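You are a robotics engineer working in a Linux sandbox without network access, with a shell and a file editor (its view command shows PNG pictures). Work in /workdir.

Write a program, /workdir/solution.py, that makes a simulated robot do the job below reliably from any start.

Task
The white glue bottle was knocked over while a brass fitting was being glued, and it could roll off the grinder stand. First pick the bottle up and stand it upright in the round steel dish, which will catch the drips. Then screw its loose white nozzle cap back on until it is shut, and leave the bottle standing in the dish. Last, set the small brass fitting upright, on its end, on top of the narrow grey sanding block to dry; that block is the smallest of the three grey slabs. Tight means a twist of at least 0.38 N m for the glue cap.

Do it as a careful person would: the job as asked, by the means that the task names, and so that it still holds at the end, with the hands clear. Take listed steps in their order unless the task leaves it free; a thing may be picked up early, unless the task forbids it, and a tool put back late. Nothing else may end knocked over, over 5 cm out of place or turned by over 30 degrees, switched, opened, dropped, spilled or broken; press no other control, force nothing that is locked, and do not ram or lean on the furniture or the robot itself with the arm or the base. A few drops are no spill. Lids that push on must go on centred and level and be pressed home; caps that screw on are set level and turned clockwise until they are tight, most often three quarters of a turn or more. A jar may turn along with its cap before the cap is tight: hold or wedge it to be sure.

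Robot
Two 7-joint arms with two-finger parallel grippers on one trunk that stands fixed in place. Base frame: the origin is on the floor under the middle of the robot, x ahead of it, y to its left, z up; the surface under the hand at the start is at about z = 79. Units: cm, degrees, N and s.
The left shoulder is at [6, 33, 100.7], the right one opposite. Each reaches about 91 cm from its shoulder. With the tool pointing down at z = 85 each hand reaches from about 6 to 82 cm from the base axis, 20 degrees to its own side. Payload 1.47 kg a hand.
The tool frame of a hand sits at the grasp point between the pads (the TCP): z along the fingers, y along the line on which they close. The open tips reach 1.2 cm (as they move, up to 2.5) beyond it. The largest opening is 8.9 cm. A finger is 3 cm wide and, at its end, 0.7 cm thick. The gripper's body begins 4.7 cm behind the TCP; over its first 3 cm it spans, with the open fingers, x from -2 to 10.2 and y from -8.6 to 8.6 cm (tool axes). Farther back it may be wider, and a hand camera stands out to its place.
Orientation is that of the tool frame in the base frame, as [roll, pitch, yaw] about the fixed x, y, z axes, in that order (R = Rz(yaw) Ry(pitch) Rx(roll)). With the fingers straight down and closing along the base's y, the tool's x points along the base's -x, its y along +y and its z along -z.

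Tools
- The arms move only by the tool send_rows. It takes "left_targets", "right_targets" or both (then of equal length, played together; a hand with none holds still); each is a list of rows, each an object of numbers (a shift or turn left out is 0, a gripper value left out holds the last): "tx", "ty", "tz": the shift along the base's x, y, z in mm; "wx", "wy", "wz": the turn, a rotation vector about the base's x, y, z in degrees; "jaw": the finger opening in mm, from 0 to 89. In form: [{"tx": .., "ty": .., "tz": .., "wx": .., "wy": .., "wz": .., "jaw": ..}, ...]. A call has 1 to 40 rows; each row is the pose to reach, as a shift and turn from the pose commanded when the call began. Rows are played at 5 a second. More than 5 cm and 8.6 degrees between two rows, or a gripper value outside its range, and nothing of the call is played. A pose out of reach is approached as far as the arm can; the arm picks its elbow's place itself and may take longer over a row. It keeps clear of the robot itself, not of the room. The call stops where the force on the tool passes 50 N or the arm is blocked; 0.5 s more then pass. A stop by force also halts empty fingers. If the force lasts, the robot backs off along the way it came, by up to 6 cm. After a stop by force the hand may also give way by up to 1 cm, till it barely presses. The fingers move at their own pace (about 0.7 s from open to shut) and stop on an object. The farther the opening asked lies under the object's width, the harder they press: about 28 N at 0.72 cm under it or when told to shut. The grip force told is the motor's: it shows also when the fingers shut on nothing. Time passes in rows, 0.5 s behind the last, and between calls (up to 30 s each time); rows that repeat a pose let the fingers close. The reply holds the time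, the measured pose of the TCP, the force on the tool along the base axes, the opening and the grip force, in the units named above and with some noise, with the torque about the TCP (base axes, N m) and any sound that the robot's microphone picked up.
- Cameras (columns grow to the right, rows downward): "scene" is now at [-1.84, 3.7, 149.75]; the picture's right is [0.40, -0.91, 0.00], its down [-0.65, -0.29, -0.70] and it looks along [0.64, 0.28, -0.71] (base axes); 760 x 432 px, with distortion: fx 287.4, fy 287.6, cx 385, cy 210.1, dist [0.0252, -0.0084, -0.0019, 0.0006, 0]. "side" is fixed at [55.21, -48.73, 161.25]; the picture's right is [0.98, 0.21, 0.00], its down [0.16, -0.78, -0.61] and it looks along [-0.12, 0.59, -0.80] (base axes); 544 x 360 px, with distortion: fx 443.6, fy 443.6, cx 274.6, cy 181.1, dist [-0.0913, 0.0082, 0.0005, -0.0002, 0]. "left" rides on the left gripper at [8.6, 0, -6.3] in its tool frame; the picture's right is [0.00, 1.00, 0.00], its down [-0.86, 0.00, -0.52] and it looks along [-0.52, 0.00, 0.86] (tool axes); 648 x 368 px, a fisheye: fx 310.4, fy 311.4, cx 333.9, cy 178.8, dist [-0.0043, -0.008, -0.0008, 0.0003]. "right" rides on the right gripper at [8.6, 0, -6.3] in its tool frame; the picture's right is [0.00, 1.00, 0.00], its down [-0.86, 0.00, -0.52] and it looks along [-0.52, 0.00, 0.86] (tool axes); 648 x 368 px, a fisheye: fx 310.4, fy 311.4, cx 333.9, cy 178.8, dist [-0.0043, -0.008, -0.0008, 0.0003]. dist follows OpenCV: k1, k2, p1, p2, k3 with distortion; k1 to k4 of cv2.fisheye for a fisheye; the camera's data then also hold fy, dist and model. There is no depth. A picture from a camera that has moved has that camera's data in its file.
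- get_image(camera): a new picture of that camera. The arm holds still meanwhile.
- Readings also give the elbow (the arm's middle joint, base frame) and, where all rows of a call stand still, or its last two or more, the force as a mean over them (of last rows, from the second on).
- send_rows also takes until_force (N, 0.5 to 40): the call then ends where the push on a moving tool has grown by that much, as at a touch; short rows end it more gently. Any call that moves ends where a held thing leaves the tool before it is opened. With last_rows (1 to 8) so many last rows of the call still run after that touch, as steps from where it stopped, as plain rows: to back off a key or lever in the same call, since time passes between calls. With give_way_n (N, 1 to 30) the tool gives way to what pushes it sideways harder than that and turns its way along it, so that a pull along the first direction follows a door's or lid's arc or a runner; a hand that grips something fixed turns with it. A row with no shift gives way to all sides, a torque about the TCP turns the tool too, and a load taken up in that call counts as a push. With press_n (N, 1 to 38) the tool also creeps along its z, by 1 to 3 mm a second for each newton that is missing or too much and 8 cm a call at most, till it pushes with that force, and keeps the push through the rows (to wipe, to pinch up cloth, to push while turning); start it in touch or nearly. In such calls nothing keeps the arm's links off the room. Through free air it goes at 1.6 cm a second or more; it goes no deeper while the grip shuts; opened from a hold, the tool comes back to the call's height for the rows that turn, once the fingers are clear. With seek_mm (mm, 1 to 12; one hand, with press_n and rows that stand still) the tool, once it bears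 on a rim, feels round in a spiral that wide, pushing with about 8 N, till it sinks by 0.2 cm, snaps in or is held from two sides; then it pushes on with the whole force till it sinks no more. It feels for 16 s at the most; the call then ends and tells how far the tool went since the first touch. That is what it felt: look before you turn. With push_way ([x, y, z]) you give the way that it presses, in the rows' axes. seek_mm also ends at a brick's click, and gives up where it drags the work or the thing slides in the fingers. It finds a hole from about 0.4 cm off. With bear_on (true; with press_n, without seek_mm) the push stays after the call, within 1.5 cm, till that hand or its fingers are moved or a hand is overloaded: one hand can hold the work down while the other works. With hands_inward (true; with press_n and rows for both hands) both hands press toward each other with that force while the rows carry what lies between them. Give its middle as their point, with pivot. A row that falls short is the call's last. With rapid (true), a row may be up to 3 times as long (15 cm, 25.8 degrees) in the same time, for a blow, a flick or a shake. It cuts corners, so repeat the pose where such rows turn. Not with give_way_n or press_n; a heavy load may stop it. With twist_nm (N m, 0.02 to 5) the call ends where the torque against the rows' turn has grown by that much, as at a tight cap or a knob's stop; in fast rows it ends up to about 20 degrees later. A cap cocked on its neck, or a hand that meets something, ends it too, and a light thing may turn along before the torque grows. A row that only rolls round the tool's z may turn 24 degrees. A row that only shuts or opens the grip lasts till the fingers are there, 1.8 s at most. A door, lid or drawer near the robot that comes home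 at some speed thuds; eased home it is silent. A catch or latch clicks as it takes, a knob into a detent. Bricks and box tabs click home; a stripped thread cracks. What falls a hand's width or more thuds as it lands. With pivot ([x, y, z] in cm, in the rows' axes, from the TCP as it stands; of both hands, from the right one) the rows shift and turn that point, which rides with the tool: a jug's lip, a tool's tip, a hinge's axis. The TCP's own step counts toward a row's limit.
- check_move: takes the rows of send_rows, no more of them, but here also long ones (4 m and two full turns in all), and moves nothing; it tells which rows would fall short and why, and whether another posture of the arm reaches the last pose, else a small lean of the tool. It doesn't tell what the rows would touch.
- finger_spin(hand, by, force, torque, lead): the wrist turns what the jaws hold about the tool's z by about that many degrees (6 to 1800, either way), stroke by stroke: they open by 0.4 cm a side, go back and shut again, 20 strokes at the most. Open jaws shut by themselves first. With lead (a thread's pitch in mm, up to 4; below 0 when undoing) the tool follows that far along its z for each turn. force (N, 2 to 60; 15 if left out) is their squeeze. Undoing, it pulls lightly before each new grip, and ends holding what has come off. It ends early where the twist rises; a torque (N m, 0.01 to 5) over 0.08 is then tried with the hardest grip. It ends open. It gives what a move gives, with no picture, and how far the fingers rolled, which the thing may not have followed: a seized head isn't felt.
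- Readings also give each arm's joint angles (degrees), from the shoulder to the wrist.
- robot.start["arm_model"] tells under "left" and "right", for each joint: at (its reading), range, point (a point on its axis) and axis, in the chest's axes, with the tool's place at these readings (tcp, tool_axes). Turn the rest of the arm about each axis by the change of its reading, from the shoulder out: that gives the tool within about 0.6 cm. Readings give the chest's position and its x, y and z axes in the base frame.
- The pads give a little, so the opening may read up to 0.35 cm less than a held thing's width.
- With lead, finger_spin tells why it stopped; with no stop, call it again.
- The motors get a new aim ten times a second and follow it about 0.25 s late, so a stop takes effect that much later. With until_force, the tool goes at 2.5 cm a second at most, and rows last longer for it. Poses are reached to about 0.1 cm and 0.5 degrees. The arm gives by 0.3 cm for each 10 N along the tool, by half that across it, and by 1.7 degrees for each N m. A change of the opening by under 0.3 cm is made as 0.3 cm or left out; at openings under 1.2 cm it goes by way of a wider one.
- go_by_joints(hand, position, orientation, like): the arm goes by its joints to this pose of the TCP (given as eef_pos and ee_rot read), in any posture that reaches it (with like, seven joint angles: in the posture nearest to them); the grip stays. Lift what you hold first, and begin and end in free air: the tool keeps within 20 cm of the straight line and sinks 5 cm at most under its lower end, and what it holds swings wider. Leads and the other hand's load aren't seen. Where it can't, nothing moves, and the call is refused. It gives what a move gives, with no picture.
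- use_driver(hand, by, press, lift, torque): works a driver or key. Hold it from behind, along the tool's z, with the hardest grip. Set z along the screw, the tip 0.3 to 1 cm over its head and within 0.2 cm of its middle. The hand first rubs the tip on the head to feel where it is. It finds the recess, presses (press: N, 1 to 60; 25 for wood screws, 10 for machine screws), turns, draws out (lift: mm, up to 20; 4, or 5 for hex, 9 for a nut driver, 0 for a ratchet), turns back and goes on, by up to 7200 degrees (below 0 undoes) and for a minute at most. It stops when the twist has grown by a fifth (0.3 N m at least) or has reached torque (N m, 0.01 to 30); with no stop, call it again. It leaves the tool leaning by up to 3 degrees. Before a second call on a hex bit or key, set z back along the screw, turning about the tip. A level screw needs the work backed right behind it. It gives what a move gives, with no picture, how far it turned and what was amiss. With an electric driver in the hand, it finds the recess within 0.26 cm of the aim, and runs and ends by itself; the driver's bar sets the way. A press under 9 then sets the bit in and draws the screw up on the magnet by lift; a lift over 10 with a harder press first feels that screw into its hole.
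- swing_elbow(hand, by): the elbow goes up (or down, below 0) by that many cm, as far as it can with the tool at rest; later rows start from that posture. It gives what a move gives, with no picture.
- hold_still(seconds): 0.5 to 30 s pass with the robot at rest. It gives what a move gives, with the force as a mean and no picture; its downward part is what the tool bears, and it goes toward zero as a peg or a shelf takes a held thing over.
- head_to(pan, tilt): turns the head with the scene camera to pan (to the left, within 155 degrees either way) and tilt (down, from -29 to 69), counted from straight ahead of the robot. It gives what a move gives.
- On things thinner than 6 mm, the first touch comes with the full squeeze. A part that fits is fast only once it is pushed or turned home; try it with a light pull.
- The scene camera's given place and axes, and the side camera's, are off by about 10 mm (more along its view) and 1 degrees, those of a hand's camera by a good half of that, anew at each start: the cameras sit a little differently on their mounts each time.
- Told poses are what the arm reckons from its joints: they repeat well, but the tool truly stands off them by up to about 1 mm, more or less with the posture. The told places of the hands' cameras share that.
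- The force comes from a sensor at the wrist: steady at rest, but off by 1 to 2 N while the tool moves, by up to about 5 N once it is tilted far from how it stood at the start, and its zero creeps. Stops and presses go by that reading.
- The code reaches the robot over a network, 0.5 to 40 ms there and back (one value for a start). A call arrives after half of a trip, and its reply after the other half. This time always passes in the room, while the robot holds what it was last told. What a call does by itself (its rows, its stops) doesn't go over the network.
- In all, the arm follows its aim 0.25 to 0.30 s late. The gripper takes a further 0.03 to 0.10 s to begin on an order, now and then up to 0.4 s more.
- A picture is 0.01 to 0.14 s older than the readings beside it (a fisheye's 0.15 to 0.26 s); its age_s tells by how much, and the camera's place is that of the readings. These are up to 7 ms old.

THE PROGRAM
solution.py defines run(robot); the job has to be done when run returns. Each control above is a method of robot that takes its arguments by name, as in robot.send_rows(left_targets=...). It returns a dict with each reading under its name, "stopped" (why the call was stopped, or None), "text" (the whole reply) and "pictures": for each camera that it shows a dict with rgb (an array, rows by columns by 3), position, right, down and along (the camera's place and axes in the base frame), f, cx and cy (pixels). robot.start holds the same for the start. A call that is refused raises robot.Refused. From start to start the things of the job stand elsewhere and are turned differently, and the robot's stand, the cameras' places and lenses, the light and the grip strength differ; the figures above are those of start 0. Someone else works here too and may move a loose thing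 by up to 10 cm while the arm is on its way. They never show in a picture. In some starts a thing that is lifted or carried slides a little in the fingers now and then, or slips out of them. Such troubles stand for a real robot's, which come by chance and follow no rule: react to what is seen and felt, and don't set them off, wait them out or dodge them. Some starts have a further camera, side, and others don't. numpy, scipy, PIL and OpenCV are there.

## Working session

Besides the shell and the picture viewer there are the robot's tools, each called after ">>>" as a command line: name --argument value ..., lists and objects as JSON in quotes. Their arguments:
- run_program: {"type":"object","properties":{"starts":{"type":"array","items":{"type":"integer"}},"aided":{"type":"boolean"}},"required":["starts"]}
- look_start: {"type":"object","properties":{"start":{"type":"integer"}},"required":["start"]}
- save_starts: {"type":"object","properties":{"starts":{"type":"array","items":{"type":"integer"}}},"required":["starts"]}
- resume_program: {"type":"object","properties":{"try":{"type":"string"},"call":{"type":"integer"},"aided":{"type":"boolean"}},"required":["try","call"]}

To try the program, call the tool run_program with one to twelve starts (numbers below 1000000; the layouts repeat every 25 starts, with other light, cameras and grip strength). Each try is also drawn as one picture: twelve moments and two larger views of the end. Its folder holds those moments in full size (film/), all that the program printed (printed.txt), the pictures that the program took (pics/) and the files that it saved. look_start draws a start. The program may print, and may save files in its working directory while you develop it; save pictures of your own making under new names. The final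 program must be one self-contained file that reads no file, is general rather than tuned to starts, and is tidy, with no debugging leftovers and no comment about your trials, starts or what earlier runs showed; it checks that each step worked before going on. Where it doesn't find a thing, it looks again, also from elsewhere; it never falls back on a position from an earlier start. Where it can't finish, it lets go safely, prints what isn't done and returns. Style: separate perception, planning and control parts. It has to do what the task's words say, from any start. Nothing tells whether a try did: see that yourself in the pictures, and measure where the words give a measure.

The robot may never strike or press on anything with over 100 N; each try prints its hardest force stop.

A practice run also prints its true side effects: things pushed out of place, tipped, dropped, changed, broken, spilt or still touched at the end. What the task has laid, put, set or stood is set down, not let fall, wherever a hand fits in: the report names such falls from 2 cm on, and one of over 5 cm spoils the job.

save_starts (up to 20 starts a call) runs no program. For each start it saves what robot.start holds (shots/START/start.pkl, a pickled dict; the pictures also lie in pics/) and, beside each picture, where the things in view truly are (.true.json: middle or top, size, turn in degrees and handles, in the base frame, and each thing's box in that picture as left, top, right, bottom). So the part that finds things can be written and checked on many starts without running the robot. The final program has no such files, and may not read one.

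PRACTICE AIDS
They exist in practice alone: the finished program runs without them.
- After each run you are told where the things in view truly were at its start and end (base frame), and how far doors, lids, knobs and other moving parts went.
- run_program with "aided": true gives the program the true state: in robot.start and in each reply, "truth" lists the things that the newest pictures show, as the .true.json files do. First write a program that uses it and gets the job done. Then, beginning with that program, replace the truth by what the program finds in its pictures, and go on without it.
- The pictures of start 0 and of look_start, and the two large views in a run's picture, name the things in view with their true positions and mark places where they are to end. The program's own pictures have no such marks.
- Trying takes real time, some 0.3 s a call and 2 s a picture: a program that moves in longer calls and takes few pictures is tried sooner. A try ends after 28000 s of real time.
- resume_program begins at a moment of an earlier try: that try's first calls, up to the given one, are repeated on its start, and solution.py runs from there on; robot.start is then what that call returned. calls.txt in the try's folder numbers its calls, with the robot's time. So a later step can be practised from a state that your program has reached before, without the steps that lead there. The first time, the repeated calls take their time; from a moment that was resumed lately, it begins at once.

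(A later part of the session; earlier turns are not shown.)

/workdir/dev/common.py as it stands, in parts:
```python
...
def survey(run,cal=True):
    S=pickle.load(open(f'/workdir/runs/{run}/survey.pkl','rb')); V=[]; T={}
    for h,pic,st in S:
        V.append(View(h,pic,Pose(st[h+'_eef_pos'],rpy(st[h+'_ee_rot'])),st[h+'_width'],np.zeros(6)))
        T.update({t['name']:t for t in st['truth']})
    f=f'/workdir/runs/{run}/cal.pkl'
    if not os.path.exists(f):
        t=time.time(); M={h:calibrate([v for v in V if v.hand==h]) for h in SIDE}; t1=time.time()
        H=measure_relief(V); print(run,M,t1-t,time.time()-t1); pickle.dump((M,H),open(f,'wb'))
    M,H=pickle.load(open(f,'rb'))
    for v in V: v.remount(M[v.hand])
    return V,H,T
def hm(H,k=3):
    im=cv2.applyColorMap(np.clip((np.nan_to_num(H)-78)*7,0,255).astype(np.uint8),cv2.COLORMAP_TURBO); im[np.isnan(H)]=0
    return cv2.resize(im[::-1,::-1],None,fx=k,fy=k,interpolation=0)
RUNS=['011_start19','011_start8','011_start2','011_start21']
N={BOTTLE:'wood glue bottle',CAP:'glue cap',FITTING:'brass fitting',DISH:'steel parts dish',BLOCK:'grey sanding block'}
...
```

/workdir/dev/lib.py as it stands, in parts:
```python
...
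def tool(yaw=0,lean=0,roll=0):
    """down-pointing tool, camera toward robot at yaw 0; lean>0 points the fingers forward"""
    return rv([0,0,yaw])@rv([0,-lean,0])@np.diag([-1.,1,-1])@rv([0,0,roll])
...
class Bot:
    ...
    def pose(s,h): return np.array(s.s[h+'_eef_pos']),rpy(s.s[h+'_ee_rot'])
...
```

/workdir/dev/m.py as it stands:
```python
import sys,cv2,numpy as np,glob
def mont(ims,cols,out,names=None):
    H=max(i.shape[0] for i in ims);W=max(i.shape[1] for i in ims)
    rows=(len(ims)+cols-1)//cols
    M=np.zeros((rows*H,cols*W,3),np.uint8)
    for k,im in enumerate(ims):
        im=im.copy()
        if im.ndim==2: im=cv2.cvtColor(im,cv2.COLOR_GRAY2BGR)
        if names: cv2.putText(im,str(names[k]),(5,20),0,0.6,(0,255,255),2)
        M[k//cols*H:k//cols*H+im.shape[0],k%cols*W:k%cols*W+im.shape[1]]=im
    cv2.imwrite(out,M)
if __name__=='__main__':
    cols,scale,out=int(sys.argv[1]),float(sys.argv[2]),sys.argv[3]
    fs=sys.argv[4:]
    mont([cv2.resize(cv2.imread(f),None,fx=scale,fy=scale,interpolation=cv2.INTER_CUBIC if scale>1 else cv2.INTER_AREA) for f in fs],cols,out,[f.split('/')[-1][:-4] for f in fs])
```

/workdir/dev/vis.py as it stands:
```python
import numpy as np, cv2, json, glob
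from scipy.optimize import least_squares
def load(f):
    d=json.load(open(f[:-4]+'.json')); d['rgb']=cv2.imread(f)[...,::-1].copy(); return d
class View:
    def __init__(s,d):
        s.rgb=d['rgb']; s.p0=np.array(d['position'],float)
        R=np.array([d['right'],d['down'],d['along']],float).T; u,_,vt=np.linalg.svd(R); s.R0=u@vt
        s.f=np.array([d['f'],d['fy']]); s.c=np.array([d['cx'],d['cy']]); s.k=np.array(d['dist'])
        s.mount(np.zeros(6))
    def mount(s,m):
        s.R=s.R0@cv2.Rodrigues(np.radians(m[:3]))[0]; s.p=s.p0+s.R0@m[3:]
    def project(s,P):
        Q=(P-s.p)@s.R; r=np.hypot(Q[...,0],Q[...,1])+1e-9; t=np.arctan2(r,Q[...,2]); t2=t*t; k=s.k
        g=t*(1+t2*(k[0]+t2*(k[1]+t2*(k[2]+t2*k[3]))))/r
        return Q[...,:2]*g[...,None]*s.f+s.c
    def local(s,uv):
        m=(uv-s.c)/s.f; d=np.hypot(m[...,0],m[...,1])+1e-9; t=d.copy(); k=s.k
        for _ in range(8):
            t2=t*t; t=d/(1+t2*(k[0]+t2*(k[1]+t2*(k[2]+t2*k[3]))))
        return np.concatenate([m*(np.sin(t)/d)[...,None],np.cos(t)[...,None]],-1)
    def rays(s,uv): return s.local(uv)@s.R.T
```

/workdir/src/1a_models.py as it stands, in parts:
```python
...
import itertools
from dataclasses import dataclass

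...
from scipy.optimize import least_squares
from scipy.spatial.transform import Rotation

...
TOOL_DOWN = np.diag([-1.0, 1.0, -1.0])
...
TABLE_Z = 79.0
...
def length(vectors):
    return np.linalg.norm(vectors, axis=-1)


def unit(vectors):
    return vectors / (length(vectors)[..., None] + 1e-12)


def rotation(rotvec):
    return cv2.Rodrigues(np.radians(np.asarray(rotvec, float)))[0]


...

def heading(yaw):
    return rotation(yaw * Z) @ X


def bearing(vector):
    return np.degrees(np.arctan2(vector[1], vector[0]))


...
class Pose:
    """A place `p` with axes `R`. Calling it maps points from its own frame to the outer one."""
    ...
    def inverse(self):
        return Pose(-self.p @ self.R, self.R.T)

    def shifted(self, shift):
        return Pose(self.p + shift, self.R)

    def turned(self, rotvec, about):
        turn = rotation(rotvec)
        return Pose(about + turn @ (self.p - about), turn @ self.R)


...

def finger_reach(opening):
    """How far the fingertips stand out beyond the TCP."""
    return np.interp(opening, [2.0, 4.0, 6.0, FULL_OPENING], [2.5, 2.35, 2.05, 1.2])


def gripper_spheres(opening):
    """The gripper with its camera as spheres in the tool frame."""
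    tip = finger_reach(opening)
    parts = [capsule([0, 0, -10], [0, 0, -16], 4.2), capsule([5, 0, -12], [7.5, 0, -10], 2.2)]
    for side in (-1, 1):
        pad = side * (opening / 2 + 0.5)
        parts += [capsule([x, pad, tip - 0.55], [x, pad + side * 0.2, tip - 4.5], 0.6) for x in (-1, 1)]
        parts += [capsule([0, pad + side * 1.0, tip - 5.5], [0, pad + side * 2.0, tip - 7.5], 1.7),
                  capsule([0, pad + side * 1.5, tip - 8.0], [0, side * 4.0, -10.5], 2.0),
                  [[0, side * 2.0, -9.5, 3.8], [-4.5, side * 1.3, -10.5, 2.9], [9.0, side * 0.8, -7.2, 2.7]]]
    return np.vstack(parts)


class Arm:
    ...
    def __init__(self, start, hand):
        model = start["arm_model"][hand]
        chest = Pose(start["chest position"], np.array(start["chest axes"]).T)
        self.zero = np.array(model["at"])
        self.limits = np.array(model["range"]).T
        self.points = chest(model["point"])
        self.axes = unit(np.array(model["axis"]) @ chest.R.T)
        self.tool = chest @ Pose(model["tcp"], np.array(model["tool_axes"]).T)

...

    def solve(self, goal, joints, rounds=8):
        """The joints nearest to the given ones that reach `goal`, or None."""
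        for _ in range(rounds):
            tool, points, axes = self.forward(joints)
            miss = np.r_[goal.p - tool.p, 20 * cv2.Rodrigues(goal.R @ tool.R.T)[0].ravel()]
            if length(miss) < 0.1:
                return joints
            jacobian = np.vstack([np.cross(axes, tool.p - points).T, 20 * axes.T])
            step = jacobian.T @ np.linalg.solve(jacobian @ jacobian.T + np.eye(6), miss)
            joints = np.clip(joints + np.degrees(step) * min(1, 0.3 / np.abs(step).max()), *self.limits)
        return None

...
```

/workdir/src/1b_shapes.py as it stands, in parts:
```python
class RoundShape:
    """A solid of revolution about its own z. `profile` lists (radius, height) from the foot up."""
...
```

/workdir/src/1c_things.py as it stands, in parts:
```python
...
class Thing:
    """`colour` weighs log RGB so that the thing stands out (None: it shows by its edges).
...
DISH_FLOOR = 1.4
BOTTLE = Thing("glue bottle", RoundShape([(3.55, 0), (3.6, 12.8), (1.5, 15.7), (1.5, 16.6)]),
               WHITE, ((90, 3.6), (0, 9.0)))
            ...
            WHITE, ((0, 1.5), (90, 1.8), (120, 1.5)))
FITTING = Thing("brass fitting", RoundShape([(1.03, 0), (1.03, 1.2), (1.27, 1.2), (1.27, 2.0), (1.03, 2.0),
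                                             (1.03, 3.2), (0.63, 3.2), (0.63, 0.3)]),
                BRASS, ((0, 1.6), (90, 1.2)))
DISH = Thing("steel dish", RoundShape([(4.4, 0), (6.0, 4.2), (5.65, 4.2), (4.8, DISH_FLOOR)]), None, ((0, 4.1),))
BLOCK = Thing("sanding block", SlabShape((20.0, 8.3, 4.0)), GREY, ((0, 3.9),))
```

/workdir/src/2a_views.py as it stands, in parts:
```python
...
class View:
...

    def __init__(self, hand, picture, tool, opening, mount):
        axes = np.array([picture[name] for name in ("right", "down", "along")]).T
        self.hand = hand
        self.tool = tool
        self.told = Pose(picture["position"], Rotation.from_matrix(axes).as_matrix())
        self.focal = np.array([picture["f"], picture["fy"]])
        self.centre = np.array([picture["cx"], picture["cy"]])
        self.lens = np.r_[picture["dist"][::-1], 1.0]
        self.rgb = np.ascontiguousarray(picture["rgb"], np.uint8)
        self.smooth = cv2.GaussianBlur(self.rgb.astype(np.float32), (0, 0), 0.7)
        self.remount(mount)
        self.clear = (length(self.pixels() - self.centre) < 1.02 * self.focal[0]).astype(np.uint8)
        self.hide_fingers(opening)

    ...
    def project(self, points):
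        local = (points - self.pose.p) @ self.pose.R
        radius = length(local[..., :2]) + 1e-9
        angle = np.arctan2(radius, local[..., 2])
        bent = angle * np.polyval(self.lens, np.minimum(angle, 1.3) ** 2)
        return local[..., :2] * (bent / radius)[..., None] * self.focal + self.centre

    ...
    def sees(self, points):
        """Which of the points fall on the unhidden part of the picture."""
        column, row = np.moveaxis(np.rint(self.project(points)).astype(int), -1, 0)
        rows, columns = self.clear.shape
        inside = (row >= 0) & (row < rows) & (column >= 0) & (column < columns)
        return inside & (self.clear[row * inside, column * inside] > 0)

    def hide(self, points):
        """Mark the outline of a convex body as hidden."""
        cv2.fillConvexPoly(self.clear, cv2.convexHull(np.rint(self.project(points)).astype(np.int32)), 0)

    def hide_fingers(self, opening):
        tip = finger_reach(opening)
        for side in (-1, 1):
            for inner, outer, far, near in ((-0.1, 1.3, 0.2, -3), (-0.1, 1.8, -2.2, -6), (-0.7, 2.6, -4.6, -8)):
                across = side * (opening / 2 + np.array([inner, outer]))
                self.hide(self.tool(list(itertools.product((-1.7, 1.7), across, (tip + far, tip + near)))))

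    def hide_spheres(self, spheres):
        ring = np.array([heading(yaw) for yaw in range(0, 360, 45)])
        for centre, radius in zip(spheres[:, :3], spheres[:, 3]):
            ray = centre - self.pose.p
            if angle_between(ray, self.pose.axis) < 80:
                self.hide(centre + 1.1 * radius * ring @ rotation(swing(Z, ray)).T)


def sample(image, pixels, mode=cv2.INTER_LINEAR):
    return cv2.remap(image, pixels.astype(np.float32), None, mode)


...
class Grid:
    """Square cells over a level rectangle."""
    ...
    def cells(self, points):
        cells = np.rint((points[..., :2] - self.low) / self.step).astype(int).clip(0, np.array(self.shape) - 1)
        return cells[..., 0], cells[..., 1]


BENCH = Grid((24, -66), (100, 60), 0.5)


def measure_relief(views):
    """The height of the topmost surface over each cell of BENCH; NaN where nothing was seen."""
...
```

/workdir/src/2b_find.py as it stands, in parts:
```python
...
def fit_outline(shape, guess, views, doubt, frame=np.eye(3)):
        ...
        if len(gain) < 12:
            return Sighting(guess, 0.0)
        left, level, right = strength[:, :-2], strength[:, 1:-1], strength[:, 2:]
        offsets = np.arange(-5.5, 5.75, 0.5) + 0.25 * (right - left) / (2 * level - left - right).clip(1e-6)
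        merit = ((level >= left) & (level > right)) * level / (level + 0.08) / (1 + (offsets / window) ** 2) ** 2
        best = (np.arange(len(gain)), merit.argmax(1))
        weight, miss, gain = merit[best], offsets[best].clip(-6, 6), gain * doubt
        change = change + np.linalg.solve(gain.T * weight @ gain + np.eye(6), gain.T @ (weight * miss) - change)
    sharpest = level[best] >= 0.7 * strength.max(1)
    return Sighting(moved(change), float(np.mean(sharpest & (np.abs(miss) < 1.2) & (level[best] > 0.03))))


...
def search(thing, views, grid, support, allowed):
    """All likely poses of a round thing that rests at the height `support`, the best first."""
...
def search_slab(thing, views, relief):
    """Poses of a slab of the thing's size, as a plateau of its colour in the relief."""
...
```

```bash
cd /workdir && python3 - <<'EOF'
s=open('src/1c_things.py').read()
s=s.replace("[(3.55, 0), (3.6, 12.8), (1.5, 15.7), (1.5, 16.6)]","[(3.55, 0), (3.62, 13.1), (1.55, 15.95), (1.55, 16.6)]")
s=s.replace("""[(1.03, 0), (1.03, 1.2), (1.27, 1.2), (1.27, 2.0), (1.03, 2.0),
                                             (1.03, 3.2), (0.63, 3.2), (0.63, 0.3)]""","""[(1.0, 0), (1.0, 1.1), (1.25, 1.1), (1.25, 2.1), (1.0, 2.1),
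                                             (1.0, 3.2), (0.6, 3.2), (0.6, 0.3)]""")
s=s.replace("[(4.4, 0), (6.0, 4.2), (5.65, 4.2), (4.8, DISH_FLOOR)]","[(4.2, 0), (6.0, 4.2), (5.7, 4.2), (4.95, DISH_FLOOR)]")
open('src/1c_things.py','w').write(s)
EOF
cat > /tmp/t.py <<'EOF'
exec(open('/workdir/dev/common.py').read())
for r in RUNS:
    V,H,T=survey(r); G=Grid((26,-50),(76,40),0.25); Hs=np.nan_to_num(H)[BENCH.cells(G.xy)]
    for th,n in N.items():
        t=time.time()
        F=search_slab(th,V,H) if th is BLOCK else search(th,V,G,79,Hs<79+th.shape.height+3)
        print(r[9:],th.name[-6:],*[f"| {s.pose(th.shape.middle)-T[n]['centre'] if length(s.pose(th.shape.middle)-T[n]['centre'])<2 and not i else s.pose(th.shape.middle)[:2].round()} t{s.pose.tilt:.0f} m{s.match:.2f} c{c:.2f}" for i,(s,c) in enumerate(F[:3])])
EOF
python3 /tmp/t.py
```

```text
19 bottle | [ 0.14 -0.07  0.1 ] t90 m0.81 c0.83 | [39.  5.] t90 m0.57 c0.83 | [59.  8.] t90 m0.37 c0.34
19 ue cap | [0.02 0.02 0.  ] t0 m0.72 c0.56 | [ 41. -15.] t120 m0.42 c0.59 | [ 39. -16.] t90 m0.35 c0.47
19 itting | [ 0.05 -0.07  0.01] t0 m0.35 c0.27 | [ 56. -35.] t90 m0.32 c0.07 | [50.  1.] t90 m0.31 c0.16
19 l dish | [0.02 0.08 0.09] t0 m0.55 c0.16
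19  block | [-0.27  0.07 -0.31] t0 m0.65 c0.36 | [49. 23.] t0 m0.27 c0.28 | [42.  5.] t0 m0.20 c0.50
8 bottle | [0.13 0.01 0.09] t90 m0.81 c0.81 | [34.  5.] t90 m0.54 c0.81 | [53.  8.] t90 m0.36 c0.47
8 ue cap | [-0.01  0.07  0.01] t0 m0.69 c0.65 | [ 34. -14.] t120 m0.39 c0.69 | [ 37. -16.] t90 m0.35 c0.54
8 itting | [ 51. -40.] t90 m0.35 c0.07 | [ 51. -40.] t90 m0.30 c0.07 | [45.  1.] t90 m0.29 c0.15
8 l dish | [-0.01  0.13 -0.04] t0 m0.59 c0.18
8  block | [-0.29  0.16 -0.31] t0 m0.63 c0.38 | [33.  6.] t0 m0.30 c0.54 | [44. 23.] t0 m0.27 c0.30
2 bottle | [ 0.21 -0.08  0.09] t90 m0.81 c0.91 | [44. 10.] t90 m0.57 c0.91 | [ 77. -13.] t90 m0.39 c0.43
2 ue cap | [ 0.04 -0.03 -0.  ] t0 m0.73 c0.65 | [ 44. -11.] t120 m0.42 c0.66 | [45. -9.] t120 m0.34 c0.66
2 itting | [ 0.03 -0.07  0.01] t0 m0.38 c0.26 | [ 61. -35.] t90 m0.37 c0.10 | [55.  6.] t90 m0.37 c0.18
2 l dish | [ 0.03 -0.02 -0.03] t0 m0.59 c0.17
2  block | [-0.37  0.02 -0.32] t0 m0.73 c0.31 | [98. 56.] t0 m0.36 c0.22 | [48.  9.] t0 m0.32 c0.51
21 bottle | [ 0.11 -0.07 -0.02] t90 m0.79 c0.85 | [39. 10.] t90 m0.57 c0.85 | [58. 13.] t90 m0.34 c0.39
21 ue cap | [ 0.09 -0.09 -0.03] t0 m0.70 c0.76 | [41. -9.] t90 m0.33 c0.62 | [39. -9.] t120 m0.31 c0.77
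21 itting | [ 0.04 -0.08 -0.03] t0 m0.41 c0.27 | [50.  6.] t90 m0.38 c0.19 | [50.  6.] t90 m0.35 c0.19
21 l dish | [ 0.08 -0.02  0.  ] t0 m0.60 c0.15
21  block | [-0.11 -0.02 -0.48] t0 m0.63 c0.38 | [41. 10.] t0 m0.28 c0.53 | [49. 28.] t0 m0.26 c0.26
```

```bash
cd /workdir && sed -i 's/sharpest = level\[best\] >= 0.7 \* strength.max(1)/sharpest = level[best] >= 0.7 * strength[:, 7:-7].max(1)/' src/2b_find.py && python3 /tmp/t.py | sed 's/\[[^]]*\]//g'
```

```text
19 bottle |  t90 m0.81 c0.83 |  t90 m0.60 c0.83 |  t90 m0.42 c0.34
19 ue cap |  t0 m0.75 c0.56 |  t120 m0.45 c0.59 |  t120 m0.41 c0.34
19 itting |  t0 m0.50 c0.27 |  t90 m0.46 c0.07 |  t90 m0.44 c0.07
19 l dish |  t0 m0.61 c0.16
19  block |  t0 m0.72 c0.36 |  t0 m0.33 c0.28 |  t0 m0.26 c0.21
8 bottle |  t90 m0.81 c0.81 |  t90 m0.56 c0.81 |  t90 m0.38 c0.47
8 ue cap |  t0 m0.73 c0.65 |  t120 m0.51 c0.44 |  t90 m0.46 c0.54
8 itting |  t0 m0.46 c0.27 |  t90 m0.41 c0.07 |  t90 m0.40 c0.15
8 l dish |  t0 m0.66 c0.18
8  block |  t0 m0.70 c0.38 |  t0 m0.36 c0.54 |  t0 m0.33 c0.30
2 bottle |  t90 m0.81 c0.91 |  t90 m0.58 c0.91 |  t90 m0.49 c0.43
2 ue cap |  t0 m0.82 c0.65 |  t120 m0.45 c0.66 |  t90 m0.42 c0.64
2 itting |  t90 m0.49 c0.18 |  t90 m0.49 c0.18 |  t0 m0.48 c0.26
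2 l dish |  t0 m0.66 c0.17
2  block |  t0 m0.77 c0.31 |  t0 m0.39 c0.22 |  t0 m0.36 c0.51
21 bottle |  t90 m0.80 c0.85 |  t90 m0.59 c0.85 |  t90 m0.40 c0.39
21 ue cap |  t0 m0.77 c0.76 |  t120 m0.53 c0.52 |  t120 m0.47 c0.52
21 itting |  t0 m0.50 c0.27 |  t90 m0.49 c0.19 |  t90 m0.46 c0.19
21 l dish |  t0 m0.69 c0.15
21  block |  t0 m0.71 c0.38 |  t0 m0.33 c0.53 |  t0 m0.32 c0.26
```

```bash
cd /workdir && cat > /tmp/t2.py <<'EOF'
exec(open('/workdir/dev/common.py').read())
from vis import load
V0=[View('right',load(f),Pose([0,0,300],TOOL_DOWN),0,np.array([0.29,0.07,-0.14,0,0.33,0.11])) for f in sorted(glob.glob('runs/004_start0/pics/0*_right.png'))]
T0={t['name']:t for t in json.load(open('shots/0/pics/000_side.true.json'))['things']}
D=[survey(r)[::2] for r in RUNS]
c0=np.array([50,6,80.6]); V0=sorted([v for v in V0 if v.sees(c0)],key=lambda v:length(v.pose.p-c0)); print([round(length(v.pose.p-c0)) for v in V0])
D+=[(V0[:2],T0),(V0[2:4],T0),(V0[:1],T0),(V0[3:4],T0)]
for prof in ([(1,0),(1,1.1),(1.25,1.1),(1.25,2.1),(1,2.1),(1,3.2),(.6,3.2),(.6,.3)],[(1.03,0),(1.03,3.2),(.6,3.2),(.6,0.01)],[(1,0),(1,.7),(1.25,1.1),(1.25,2.1),(1,2.5),(1,3.2),(.6,3.2),(.6,0.01)]):
    th=Thing('f',RoundShape(prof),BRASS,FITTING.rests); print()
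    for V,T in D:
        c=np.array(T['brass fitting']['centre']); G=Grid(c[:2]-8,c[:2]+8,0.25)
        F=search(th,V,G,79,True)
        u=[f for f in F if f[0].pose.tilt<5][0]; l=[f for f in F if f[0].pose.tilt>5][0]
        print(f"{length(u[0].pose(th.shape.middle)-c):.2f} {u[0].match:.2f}/{l[0].match:.2f} c{u[1]:.2f}/{l[1]:.2f}",end=' | ')
EOF
python3 /tmp/t2.py
```

```text
[22, 26, 30, 35, 41, 42, 42, 42, 42, 42, 43, 45, 47, 47]

0.08 0.50/0.43 c0.27/0.16 | 0.09 0.46/0.40 c0.27/0.15 | 0.08 0.48/0.49 c0.26/0.18 | 0.09 0.50/0.49 c0.27/0.19 | 0.11 0.54/0.46 c0.25/0.20 | 0.20 0.46/0.48 c0.27/0.27 | 0.11 0.60/0.48 c0.27/0.24 | 0.18 0.51/0.49 c0.26/0.23 | 
0.07 0.54/0.39 c0.28/0.17 | 0.10 0.50/0.39 c0.29/0.16 | 0.10 0.50/0.42 c0.26/0.18 | 0.11 0.49/0.45 c0.27/0.19 | 0.17 0.57/0.39 c0.27/0.20 | 0.15 0.51/0.49 c0.28/0.26 | 0.17 0.62/0.51 c0.25/0.23 | 0.18 0.49/0.48 c0.24/0.23 | 
0.06 0.49/0.44 c0.27/0.16 | 0.07 0.45/0.47 c0.27/0.16 | 0.07 0.44/0.36 c0.26/0.19 | 0.07 0.48/0.48 c0.27/0.19 | 0.09 0.59/0.54 c0.25/0.19 | 0.18 0.46/0.43 c0.27/0.25 | 0.10 0.70/0.46 c0.27/0.22 | 0.18 0.49/0.45 c0.26/0.13 | 
```

```bash
cd /workdir && cat > src/1b_shapes.py <<'EOF'
class RoundShape:
    """A solid of revolution about its own z. `profile` lists (radius, height) from the foot up."""

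    CELL = 0.05

    def __init__(self, profile):
        profile = np.array(profile, float)
        self.corners = np.vstack([[0, profile[0, 1]], profile, [0, profile[-1, 1]]])
        self.normals = unit(np.diff(self.corners, axis=0))[:, ::-1] * [1, -1]
        self.radius, self.height = profile.max(0)
        self.middle = np.array([0, 0, self.height / 2])
        section = np.zeros(np.rint(profile.max(0) / self.CELL).astype(int)[::-1] + 1, np.uint8)
        cv2.fillPoly(section, [np.rint(self.corners / self.CELL).astype(np.int32)], 1)
        section = np.pad(section, ((1, 1), (0, 1))) > 0
        self.field = self.CELL * (ndimage.distance_transform_edt(~section) - ndimage.distance_transform_edt(section))
        rings = np.vstack([np.linspace(a, b, int(length(b - a) / 2) + 1, endpoint=False)
                           for a, b in zip(self.corners[1:], self.corners[2:])])
        self.surface = np.array([r * heading(yaw) + h * Z for r, h in rings for yaw in range(0, 360, 30)])

    def distance(self, points):
        """How far points, in the shape's own frame, lie outside it (below 0: inside)."""
        cells = np.stack([points[..., 2] / self.CELL + 1, length(points[..., :2]) / self.CELL], -1)
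        nearest = np.rint(cells).astype(int).clip(0, np.array(self.field.shape) - 1)
        return self.field[nearest[..., 0], nearest[..., 1]] + self.CELL * length(cells - nearest)

    def outline(self, eye, spacing):
        """Points of the edges that are seen from `eye`, with the directions of those edges."""
        points, directions = [], []
        for (r, h), below, above in zip(self.corners[1:-1], self.normals, self.normals[1:]):
            angles = np.linspace(0, 2 * np.pi, int(2 * np.pi * r / spacing) + 2)[:-1]
            out = np.c_[np.cos(angles), np.sin(angles), 0 * angles]
            first, second = (n[0] * (out @ eye - r) + n[1] * (eye[2] - h) > 0 for n in (below, above))
            edge = (first != second) | (first & second & (below @ above < 0.5))
            points.append(r * out[edge] + h * Z)
            directions.append(np.cross(Z, out[edge]))
        for low, high, normal in zip(self.corners, self.corners[1:], self.normals):
            cosine = (normal @ low - normal[1] * eye[2]) / (normal[0] * length(eye[:2]) + 1e-9)
            count = int(round(length(high - low) / spacing))
            if abs(cosine) < 1 and count:
                steps = low + (np.arange(count)[:, None] + 0.5) / count * (high - low)
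                for side in (-1, 1):
                    plane = np.array([heading(bearing(eye) + side * np.degrees(np.arccos(cosine))), Z])
                    points.append(steps @ plane)
                    directions.append(np.tile(unit(high - low) @ plane, (count, 1)))
        points, directions = np.vstack(points), np.vstack(directions)
        sight = points + np.geomspace(0.4, self.height + self.radius, 20)[:, None, None] * unit(eye - points)
        seen = self.distance(sight).min(0) > -0.08
        return points[seen], directions[seen]


class SlabShape:
    """A box that lies on its own x-y plane."""

    def __init__(self, size):
        self.size = np.array(size, float)
        self.radius, self.height = length(self.size[:2]) / 2, self.size[2]
        self.middle = np.array([0, 0, self.height / 2])
        self.surface = self.middle + self.size * list(itertools.product((-0.5, 0.5), repeat=3))

    def distance(self, points):
        beyond = np.abs(points - self.middle) - self.size / 2
        return length(beyond.clip(0)) + np.minimum(beyond.max(-1), 0)

    def outline(self, eye, spacing):
        """Points along the rim of the top face, with the rim's directions."""
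        corners = self.size * [[0.5, 0.5, 1], [-0.5, 0.5, 1], [-0.5, -0.5, 1], [0.5, -0.5, 1]]
        sides = [np.linspace(a, b, int(length(b - a) / spacing))[1:-1] for a, b in zip(corners, np.roll(corners, 1, 0))]
        return np.vstack(sides), np.vstack([np.tile(unit(side[-1] - side[0]), (len(side), 1)) for side in sides])


EOF
cat > src/1c_things.py <<'EOF'
@dataclass(frozen=True)
class Thing:
    name: str
    shape: object
    rests: tuple        # for each way it can lie: its tilt, and the height at which it is best seen
    colour: tuple       # weights of log RGB that make it stand out; None if only its edges do
    contrast: float     # by how much it then stands out at least
    width: float = 0.0  # between the fingers

    def resting(self, tilt, yaw, spot):
        """Its pose with its middle over `spot` and its lowest point at the height of that spot."""
        R = rotation(yaw * Z) @ rotation(tilt * Y)
        return Pose(spot - (R @ self.shape.middle) * [1, 1, 0] - (self.shape.surface @ R[2]).min() * Z, R)

    def centre(self, pose):
        return pose(self.shape.middle)

    def lowest(self, pose):
        return pose(self.shape.surface)[:, 2].min()


WHITE, BRASS, GREY = (0, 0, 1), (-1, 2, -1), (-1, 0, 1)
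DISH_FLOOR = 1.4
BOTTLE = Thing("glue bottle", RoundShape([(3.55, 0), (3.62, 13.1), (1.55, 15.95), (1.55, 16.6)]),
               rests=((90, 3.6), (0, 9.0)), colour=WHITE, contrast=0.4, width=7.15)
CAP = Thing("glue cap", RoundShape([(1.8, 0), (1.8, 1.6), (0.55, 1.65), (0.3, 4.2)]),
            rests=((0, 1.5), (90, 1.8), (120, 1.5)), colour=WHITE, contrast=0.35, width=3.6)
FITTING = Thing("brass fitting", RoundShape([(1.05, 0), (1.05, 3.2), (0.6, 3.2), (0.6, 0.1)]),
                rests=((0, 1.6), (90, 1.1)), colour=BRASS, contrast=0.2, width=2.5)
DISH = Thing("steel dish", RoundShape([(4.2, 0), (6.0, 4.2), (5.7, 4.2), (4.95, DISH_FLOOR)]),
             rests=((0, 4.1),), colour=None, contrast=0.1)
BLOCK = Thing("sanding block", SlabShape((19.7, 8.0, 4.0)), rests=((0, 3.9),), colour=GREY, contrast=0.2)


EOF
python3 - <<'EOF'
s=open('/workdir/src/2a_views.py').read()
a=s.index("    def hide_spheres"); b=s.index("def sample(")
s=s[:a].rstrip()+"\n\n\n"+s[b:]
s=s.replace('''    def hide(self, points):
        """Mark the outline of a convex body as hidden."""
        cv2.fillConvexPoly(self.clear, cv2.convexHull(np.rint(self.project(points)).astype(np.int32)), 0)

''','')
s=s.replace('''                self.hide(self.tool(list(itertools.product((-1.7, 1.7), across, (tip + far, tip + near)))))''',
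'''                box = self.tool(list(itertools.product((-1.7, 1.7), across, (tip + far, tip + near))))
                cv2.fillConvexPoly(self.clear, cv2.convexHull(np.rint(self.project(box)).astype(np.int32)), 0)''')
s=s.replace("def __init__(self, hand, picture, tool, opening, mount):","def __init__(self, hand, picture, tool, opening, mount, other_arm):")
s=s.replace("        self.tool = tool\n","        self.tool = tool\n        self.other_arm = other_arm\n")
open('/workdir/src/2a_views.py','w').write(s)
s=open('/workdir/src/1a_models.py').read()
s=s.replace('''def finger_reach(''','''def sphere_distance(points, spheres):
    """How far each point lies outside the nearest of the spheres."""
    return (cdist(points.reshape(-1, 3), spheres[:, :3]) - spheres[:, 3]).min(1).reshape(points.shape[:-1])


def finger_reach(''').replace("from scipy.spatial.transform","from scipy.spatial.distance import cdist\nfrom scipy.spatial.transform")
s=s.replace("from dataclasses import dataclass","from dataclasses import dataclass, replace\nfrom functools import lru_cache")
s=s.replace("def gripper_spheres(","@lru_cache(maxsize=64)\ndef gripper_spheres(")
s=s.replace('np.array(model["range"]).T','np.array(model["range"]).T + [[3], [-3]]')
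s=s.replace('''def heading(''','''def wrapped(angle):
    return (angle + 180) % 360 - 180


def heading(''')
s=s.replace('''    def solve(self, goal, joints, rounds=8):
        """The joints nearest to the given ones that reach `goal`, or None."""''','''    def solve(self, goal, joints, rounds=8, any_roll=False):
        """The joints nearest to the given ones that reach `goal`, or None.
        With `any_roll` the last joint may go round the other way."""''')
s=s.replace('''            joints = np.clip(joints + np.degrees(step) * min(1, 0.3 / np.abs(step).max()), *self.limits)
''','''            joints = joints + np.degrees(step) * min(1, 0.4 / np.abs(step).max())
            roll = wrapped(joints[6])
            joints = joints.clip(*self.limits)
            if any_roll:
                joints[6] = roll
''').replace("                return joints\n","                return joints if abs(joints[6]) < self.limits[1, 6] else None\n")
s=s.replace('''    def turned(self''','''    def backed(self, distance):
        return self.shifted(-distance * self.axis)

    def turned(self''')
open('/workdir/src/1a_models.py','w').write(s)
s=open('/workdir/dev/common.py').read().replace("np.zeros(6)))","np.zeros(6),np.array([[0,0,0,1.]])))")
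open('/workdir/dev/common.py','w').write(s)
EOF
cat > src/2b_find.py <<'EOF'
@dataclass
class Sighting:
    """A fitted pose, and how well the pictures bear it out (about 0.3 by chance, 1 at best)."""
    pose: Pose
    merit: float


def scan_edges(shape, pose, views, frame, reach, hidden):
    """Edge strength across the projected outline, every half pixel up to `reach` pixels to each side;
    by how many pixels each outline point moves for a shift or turn about the axes of `frame`;
    and the number of outline points, seen or not."""
    offsets = np.arange(-reach - 0.5, reach + 0.75, 0.5)[:, None]
    strengths, gains, total = [np.zeros((0, len(offsets) - 2))], [np.zeros((0, 6))], 0
    for view in views:
        eye = pose.inverse()(view.pose.p)
        points, directions = shape.outline(eye, max(0.04 * shape.radius, length(eye - shape.middle) / 70))
        points, directions = pose(points), directions @ pose.R.T
        seen = view.sees(points) & ~hidden(view, points)
        if not seen.any():
            continue
        total += len(points)
        points, directions = points[seen], directions[seen]
        pixels = view.project(points)
        slopes = np.stack([100 * (view.project(points + 0.01 * axis) - pixels) for axis in (X, Y, Z)], -1)
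        along = unit(np.einsum("nij,nj->ni", slopes, directions))
        across = along[:, ::-1] * [1, -1]
        lines = sum(sample(view.smooth, (pixels + step * along)[:, None] + offsets * across[:, None])
                    for step in (-1.5, 0, 1.5)) / 3
        strengths.append(length(lines[:, 2:] - lines[:, :-2]) / (lines.mean((1, 2))[:, None] + 30))
        pull = np.einsum("ni,nij->nj", across, slopes)
        gains.append(np.c_[pull @ frame, np.radians(np.cross(points - pose(shape.middle), pull)) @ frame])
    return np.vstack(strengths), np.vstack(gains), total


def fit_outline(shape, guess, views, doubt, hidden, frame=np.eye(3)):
    """Fit the shape's outline to the edges in the views.
    `doubt` says how far the guess may be off: three shifts and three turns, in the axes of `frame`."""
    doubt = np.array(doubt, float)

    def moved(change):
        shift, turn = frame @ (change * doubt)[:3], frame @ (change * doubt)[3:]
        return guess.turned(turn, guess(shape.middle)).shifted(shift)

    change, trials = np.zeros(6), np.random.default_rng(0).normal(size=(700, 6))
    trials[0] = 0
    for spread, blur, reach in ((1.0, 4.0, 40), (0.35, 2.0, 16), (0.12, 1.0, 8)):
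        strength, gain, _ = scan_edges(shape, moved(change), views, frame, reach, hidden)
        if len(gain) < 12:
            return Sighting(guess, 0.0)
        evidence = ndimage.gaussian_filter1d(strength / (strength + 0.08), 2 * blur, axis=1)
        index = np.rint(2 * (reach + (spread * trials * doubt) @ gain.T)).astype(int).clip(0, 4 * reach)
        change = change + spread * trials[evidence[np.arange(len(gain)), index].sum(1).argmax()]

    for window in (2.5, 1.5, 1.0, 1.0):
        strength, gain, total = scan_edges(shape, moved(change), views, frame, 6, hidden)
        if len(gain) < 12:
            return Sighting(guess, 0.0)
        left, level, right = strength[:, :-2], strength[:, 1:-1], strength[:, 2:]
        offsets = np.arange(-5.5, 5.75, 0.5) + 0.25 * (right - left) / (2 * level - left - right).clip(1e-6)
        weights = ((level >= left) & (level > right)) * level / (level + 0.08) / (1 + (offsets / window) ** 2) ** 2
        best = (np.arange(len(gain)), weights.argmax(1))
        weight, miss, gain = weights[best], offsets[best].clip(-6, 6), gain * doubt
        change = change + np.linalg.solve(gain.T * weight @ gain + np.eye(6), gain.T @ (weight * miss) - change)
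    hits = (np.abs(miss) < 1.2) & (level[best] > 0.03) & (level[best] >= 0.7 * strength[:, 7:-7].max(1))
    return Sighting(moved(change), hits.sum() / max(len(hits), 0.3 * total))


def bore_shows(pose, views):
    """Whether the fitting's dark bore is seen where its upper end should be."""
    ring = np.array([heading(yaw) for yaw in range(0, 360, 30)])
    points = pose(FITTING.shape.height * Z + np.array([0.25 * ring, 0.85 * ring]))
    tones = [np.median(sample(view.smooth, view.project(points))[..., 0], 1) for view in views if view.sees(points[0, 0])]
    return bool(tones) and np.median([bore / (rim + 1) for bore, rim in tones]) < 0.6


def fit_resting(thing, guess, views, hidden, tilt_doubt=0.0):
    """Fit a thing that lies or stands on a level support."""
    yaw_doubt = 25 / thing.shape.radius if guess.tilt > 45 or thing is BLOCK else 0
    doubt = (0.5, 0.5, 0.3 if thing is BLOCK else 0.03, tilt_doubt, tilt_doubt, yaw_doubt)
    sighting = fit_outline(thing.shape, guess, views, doubt, hidden)
    if thing is FITTING and guess.tilt < 45:
        sighting.merit *= 1.5 if bore_shows(sighting.pose, views) else 0.5
    return sighting


def top_view(thing, views, grid, z):
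    """How strongly each cell at height `z` looks like the thing, in nearly all views that see it."""
    layers, points = [], grid.points(z)
    for view in views:
        tones = np.log(view.smooth + 8)
        if thing.colour:
            cue = tones @ np.array(thing.colour, np.float32)
        else:
            cue = cv2.morphologyEx(tones[..., 2], cv2.MORPH_GRADIENT, np.ones((3, 3))).clip(0, 0.8)
        cue -= np.median(cue[view.clear > 0])
        layers.append(np.where(view.sees(points), sample(cue, view.project(points)), np.inf))
    count = np.isfinite(layers).sum(0)
    lowest = np.take_along_axis(np.sort(layers, 0), (count // 4)[None], 0)[0]
    return np.where(count > 0, lowest, 0).astype(np.float32)


def contrast_map(picture, step, section):
    """How far the cells under `section` stand out from those round it, on its weaker sides."""
    gap = ndimage.distance_transform_edt(~ndimage.binary_fill_holes(section)) * step
    rows, columns = np.indices(section.shape) - len(section) // 2
    sector = np.floor(np.arctan2(rows, columns) / (2 * np.pi) * 6) % 6
    contrasts = []
    for k in range(6):
        inside, around = (mask & (sector == k) for mask in (section, (gap > 0.5) & (gap < 1.5)))
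        contrasts.append(cv2.filter2D(picture, -1, inside / max(inside.sum(), 1) - around / around.sum()))
    return np.sort(contrasts, 0)[:4].mean(0)


def propose(thing, rest, picture, grid, allowed):
    """The cells and yaws at which a top view looks most like the thing at this rest, with their contrasts."""
    tilt, level = rest
    half = grid.step * np.ceil((max(thing.shape.radius, thing.shape.height / 2) * 1.15 + 1.5) / grid.step)
    patch = Grid((-half, -half), (half, half), grid.step).points(level)
    yaws = np.arange(0, 360, 10 if half > 6 else 30) if tilt or thing is BLOCK else [0]
    sections = [thing.shape.distance(thing.resting(tilt, yaw, np.zeros(3)).inverse()(patch)) < 0.05 for yaw in yaws]
    contrast = np.array([contrast_map(picture, grid.step, section) for section in sections])
    best = np.where(allowed, contrast.max(0), 0)
    peaks = np.argwhere((best == ndimage.maximum_filter(best, int(half / grid.step))) & (best > 0.5 * thing.contrast))
    peaks = sorted(map(tuple, peaks), key=lambda cell: -best[cell])[:4]
    return [(cell, yaws[contrast[(..., *cell)].argmax()], best[cell]) for cell in peaks]


def search_round(thing, views, grid, support, allowed, hidden):
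    """Sightings of a round thing, in any of its rests, on a support at the given height."""
    for tilt, level in thing.rests:
        picture = top_view(thing, views, grid, support + level)
        for cell, yaw, contrast in propose(thing, (tilt, level), picture, grid, allowed):
            spot = np.r_[grid.xy[cell], support]
            nearest = sorted((view for view in views if view.sees(spot + level * Z)),
                             key=lambda view: length(view.pose.p - spot))[:6]
            for turn in (0, 180) if tilt else (0,):
                sighting = fit_resting(thing, thing.resting(tilt, yaw + turn, spot), nearest, hidden)
                yield Sighting(sighting.pose, sighting.merit * min(1, contrast / thing.contrast))


def search_block(views, relief, hidden):
    """Sightings of the block, as a grey plateau of its size in the relief."""
    height = ndimage.median_filter(np.nan_to_num(relief, nan=TABLE_Z), 3)
    raised = (height > TABLE_Z + BLOCK.shape.height - 1) & (height < TABLE_Z + 3 * BLOCK.shape.height)
    picture = top_view(BLOCK, views, BENCH, height) - np.float32(0.3) * ~raised
    underside = ndimage.median_filter(height, 9) - BLOCK.shape.height - 0.4
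    for cell, yaw, _ in propose(BLOCK, BLOCK.rests[0], picture, BENCH, raised):
        yield fit_resting(BLOCK, BLOCK.resting(0, yaw, np.r_[BENCH.xy[cell], underside[cell]]), views, hidden)


def best_of(sightings, least=0.5):
    """The pose of the best sighting, or None if even that is doubtful."""
    best = max(sightings, key=lambda sighting: sighting.merit, default=None)
    return best.pose if best and best.merit >= least else None


EOF
cat > src/2c_scene.py <<'EOF'
class Scene:
    """What is known of the bench: the poses of the things, and the relief of everything else."""

    FIELD_HEIGHT = 50

    def __init__(self):
        self.poses = {}
        self.set_relief(np.full(BENCH.shape, TABLE_Z))

    def set_relief(self, relief):
        self.relief = np.where(relief > TABLE_Z + 1.3, relief - 0.3, 0)
        solid = self.relief[..., None] >= TABLE_Z + np.arange(0, self.FIELD_HEIGHT, BENCH.step)
        self.field = np.full(solid.shape, self.FIELD_HEIGHT, np.float32)
        if solid.any():
            self.field[:] = ndimage.distance_transform_edt(~solid) * BENCH.step

    def distance(self, points, ignore=()):
        """How far points lie from everything on the table but the things in `ignore` (below 0: inside)."""
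        cells = (points - [*BENCH.low, TABLE_Z]) / BENCH.step
        distance = ndimage.map_coordinates(self.field, np.moveaxis(cells, -1, 0), order=1, mode="nearest")
        distance = np.minimum(distance, points[..., 2] - self.relief[BENCH.cells(points)])
        for thing, pose in self.poses.items():
            if thing not in ignore:
                distance = np.minimum(distance, thing.shape.distance(pose.inverse()(points)))
        return distance

    def hider(self, *ignore):
        """A test for points that other things or the other arm hide from a view."""
        def hidden(view, points):
            sight = points + np.linspace(0.05, 0.9, 24)[:, None, None] * (view.pose.p - points)
            return np.minimum(self.distance(sight, ignore), sphere_distance(sight, view.other_arm)).min(0) < 0
        return hidden

    def dish_floor(self):
        return self.poses[DISH](DISH_FLOOR * Z)

    def block_top(self):
        return self.poses[BLOCK](BLOCK.shape.height * Z)

    def neck(self):
        """The pose of a cap that sits on the bottle's neck."""
        return self.poses[BOTTLE] @ Pose(BOTTLE.shape.height * Z)

    def supports(self, thing, grid):
        """The heights at which the thing may rest, each with the cells where it may."""
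        free = self.relief[BENCH.cells(grid.xy)] < TABLE_Z + thing.shape.height + 2
        if thing is not BOTTLE and BOTTLE in self.poses:
            free &= BOTTLE.shape.distance(self.poses[BOTTLE].inverse()(grid.points(TABLE_Z + 3.6))) > 0
        yield TABLE_Z, free
        if thing is not DISH and DISH in self.poses:
            yield self.dish_floor()[2], free & (length(grid.xy - self.dish_floor()[:2]) < 4.5)
        if thing is FITTING and BLOCK in self.poses:
            top = self.block_top()[2]
            yield top, BLOCK.shape.distance(self.poses[BLOCK].inverse()(grid.points(top))) < 0.1

    def sightings(self, thing, views, grid, hidden):
        for support, allowed in self.supports(thing, grid):
            if allowed.any():
                yield from search_round(thing, views, grid, support, allowed, hidden)
        if thing is CAP and BOTTLE in self.poses and self.poses[BOTTLE].tilt < 10:
            yield fit_outline(CAP.shape, self.neck(), views, (0.3, 0.3, 0.3, 0, 0, 0), hidden)

    def survey(self, views):
        """Find all things anew, and take the rest of the relief as fixed."""
        def nothing_hidden(view, points):
            return np.zeros(len(points), bool)

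        relief = measure_relief(views)
        nearest_seen = ndimage.distance_transform_edt(np.isnan(relief), return_distances=False, return_indices=True)
        filled = relief[tuple(nearest_seen)]
        filled = np.minimum(filled, ndimage.rank_filter(filled, -4, size=5))
        self.poses, self.relief = {}, filled.copy()
        for thing in (BLOCK, DISH, BOTTLE, CAP, FITTING):
            pose = best_of(search_block(views, relief, nothing_hidden) if thing is BLOCK
                           else self.sightings(thing, views, WORK_AREA, nothing_hidden))
            if pose:
                self.poses[thing] = pose
        for thing, pose in sorted(self.poses.items(), key=lambda item: -item[1].p[2]):
            its_own = thing.shape.distance(pose.inverse()(BENCH.points(filled))) < 1.6
            filled[ndimage.binary_dilation(its_own) & (filled < pose(thing.shape.surface)[:, 2].max() + 1.6)] = TABLE_Z
        self.set_relief(filled)

    def find_again(self, thing, view):
        """Update the thing's pose from a new view, also if it was moved. Tells whether it was seen."""
        last, hidden = self.poses[thing], self.hider(thing)
        pose = best_of([fit_resting(thing, last, [view], hidden)], least=0.55)
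        if pose is None and thing is not BLOCK:
            around = Grid(thing.centre(last)[:2] - 20, thing.centre(last)[:2] + 20, 0.25)
            pose = best_of(self.sightings(thing, [view], around, hidden))
        if pose:
            self.poses[thing] = pose
        return pose is not None

    def bottle_stands_in_dish(self):
        if BOTTLE not in self.poses or DISH not in self.poses:
            return False
        return self.poses[BOTTLE].tilt < 5 and length(self.poses[BOTTLE].p - self.dish_floor()) < 1.7

    def cap_is_on_neck(self):
        return CAP in self.poses and BOTTLE in self.poses and length(self.poses[CAP].p - self.neck().p) < 1.0

    def fitting_stands_on_block(self):
        if FITTING not in self.poses or BLOCK not in self.poses:
            return False
        on_top = self.poses[BLOCK].inverse()(self.poses[FITTING].p) - BLOCK.shape.height * Z
        return self.poses[FITTING].tilt < 10 and (np.abs(on_top) < [8.0, 2.7, 1.2]).all()


EOF
python3 - <<'EOF'
s=open('/workdir/src/2a_views.py').read()
s=s.replace("BENCH = Grid((24, -66), (100, 60), 0.5)\n","BENCH = Grid((24, -66), (100, 60), 0.5)\nWORK_AREA = Grid((24, -50), (88, 46), 0.25)\n")
open('/workdir/src/2a_views.py','w').write(s)
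EOF
cat > /tmp/t.py <<'EOF'
exec(open('/workdir/dev/common.py').read())
ims=[]
for r in RUNS:
    V,H,T=survey(r); measure_relief=lambda v:H
    t=time.time(); S=Scene(); S.survey(V)
    print(r,round(time.time()-t),*[f"{th.name[-4:]} {th.centre(p)-T[N[th]]['centre']} {p.tilt:.0f}" for th,p in S.poses.items()])
    ims.append(hm(np.maximum(S.relief,79),2)); pickle.dump((S.poses,S.relief),open(f'runs/{r}/scene.pkl','wb'),protocol=4) if 0 else None
    pickle.dump(({k.name:(p.p,p.R) for k,p in S.poses.items()},S.relief),open(f'runs/{r}/scene.pkl','wb'))
mont(ims,2,'/tmp/a.png')
EOF
python3 /tmp/t.py
```

```text
011_start19 17 lock [-0.32 -0.08 -0.2 ] 0 dish [0.01 0.09 0.05] 0 ttle [ 0.14 -0.06  0.05] 90  cap [0.02 0.02 0.  ] 0 ting [ 0.02 -0.07  0.01] 0
011_start8 17 lock [-0.35  0.08 -0.17] 0 dish [-0.01  0.13 -0.01] 0 ttle [0.13 0.01 0.06] 90  cap [-0.01  0.07  0.  ] 0 ting [ 0.1  -0.01 -0.  ] 0
011_start2 17 lock [-0.52 -0.13 -0.19] 0 dish [ 0.04 -0.03 -0.01] 0 ttle [ 0.2  -0.07  0.05] 90  cap [ 0.04 -0.03 -0.  ] 0 ting [ 0.02 -0.12  0.  ] 0
011_start21 17 lock [-0.25 -0.12 -0.35] 0 dish [ 0.09 -0.    0.01] 0 ttle [ 0.1  -0.07 -0.  ] 90  cap [ 0.08 -0.09 -0.01] 0 ting [-0.01 -0.1  -0.01] 0
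```

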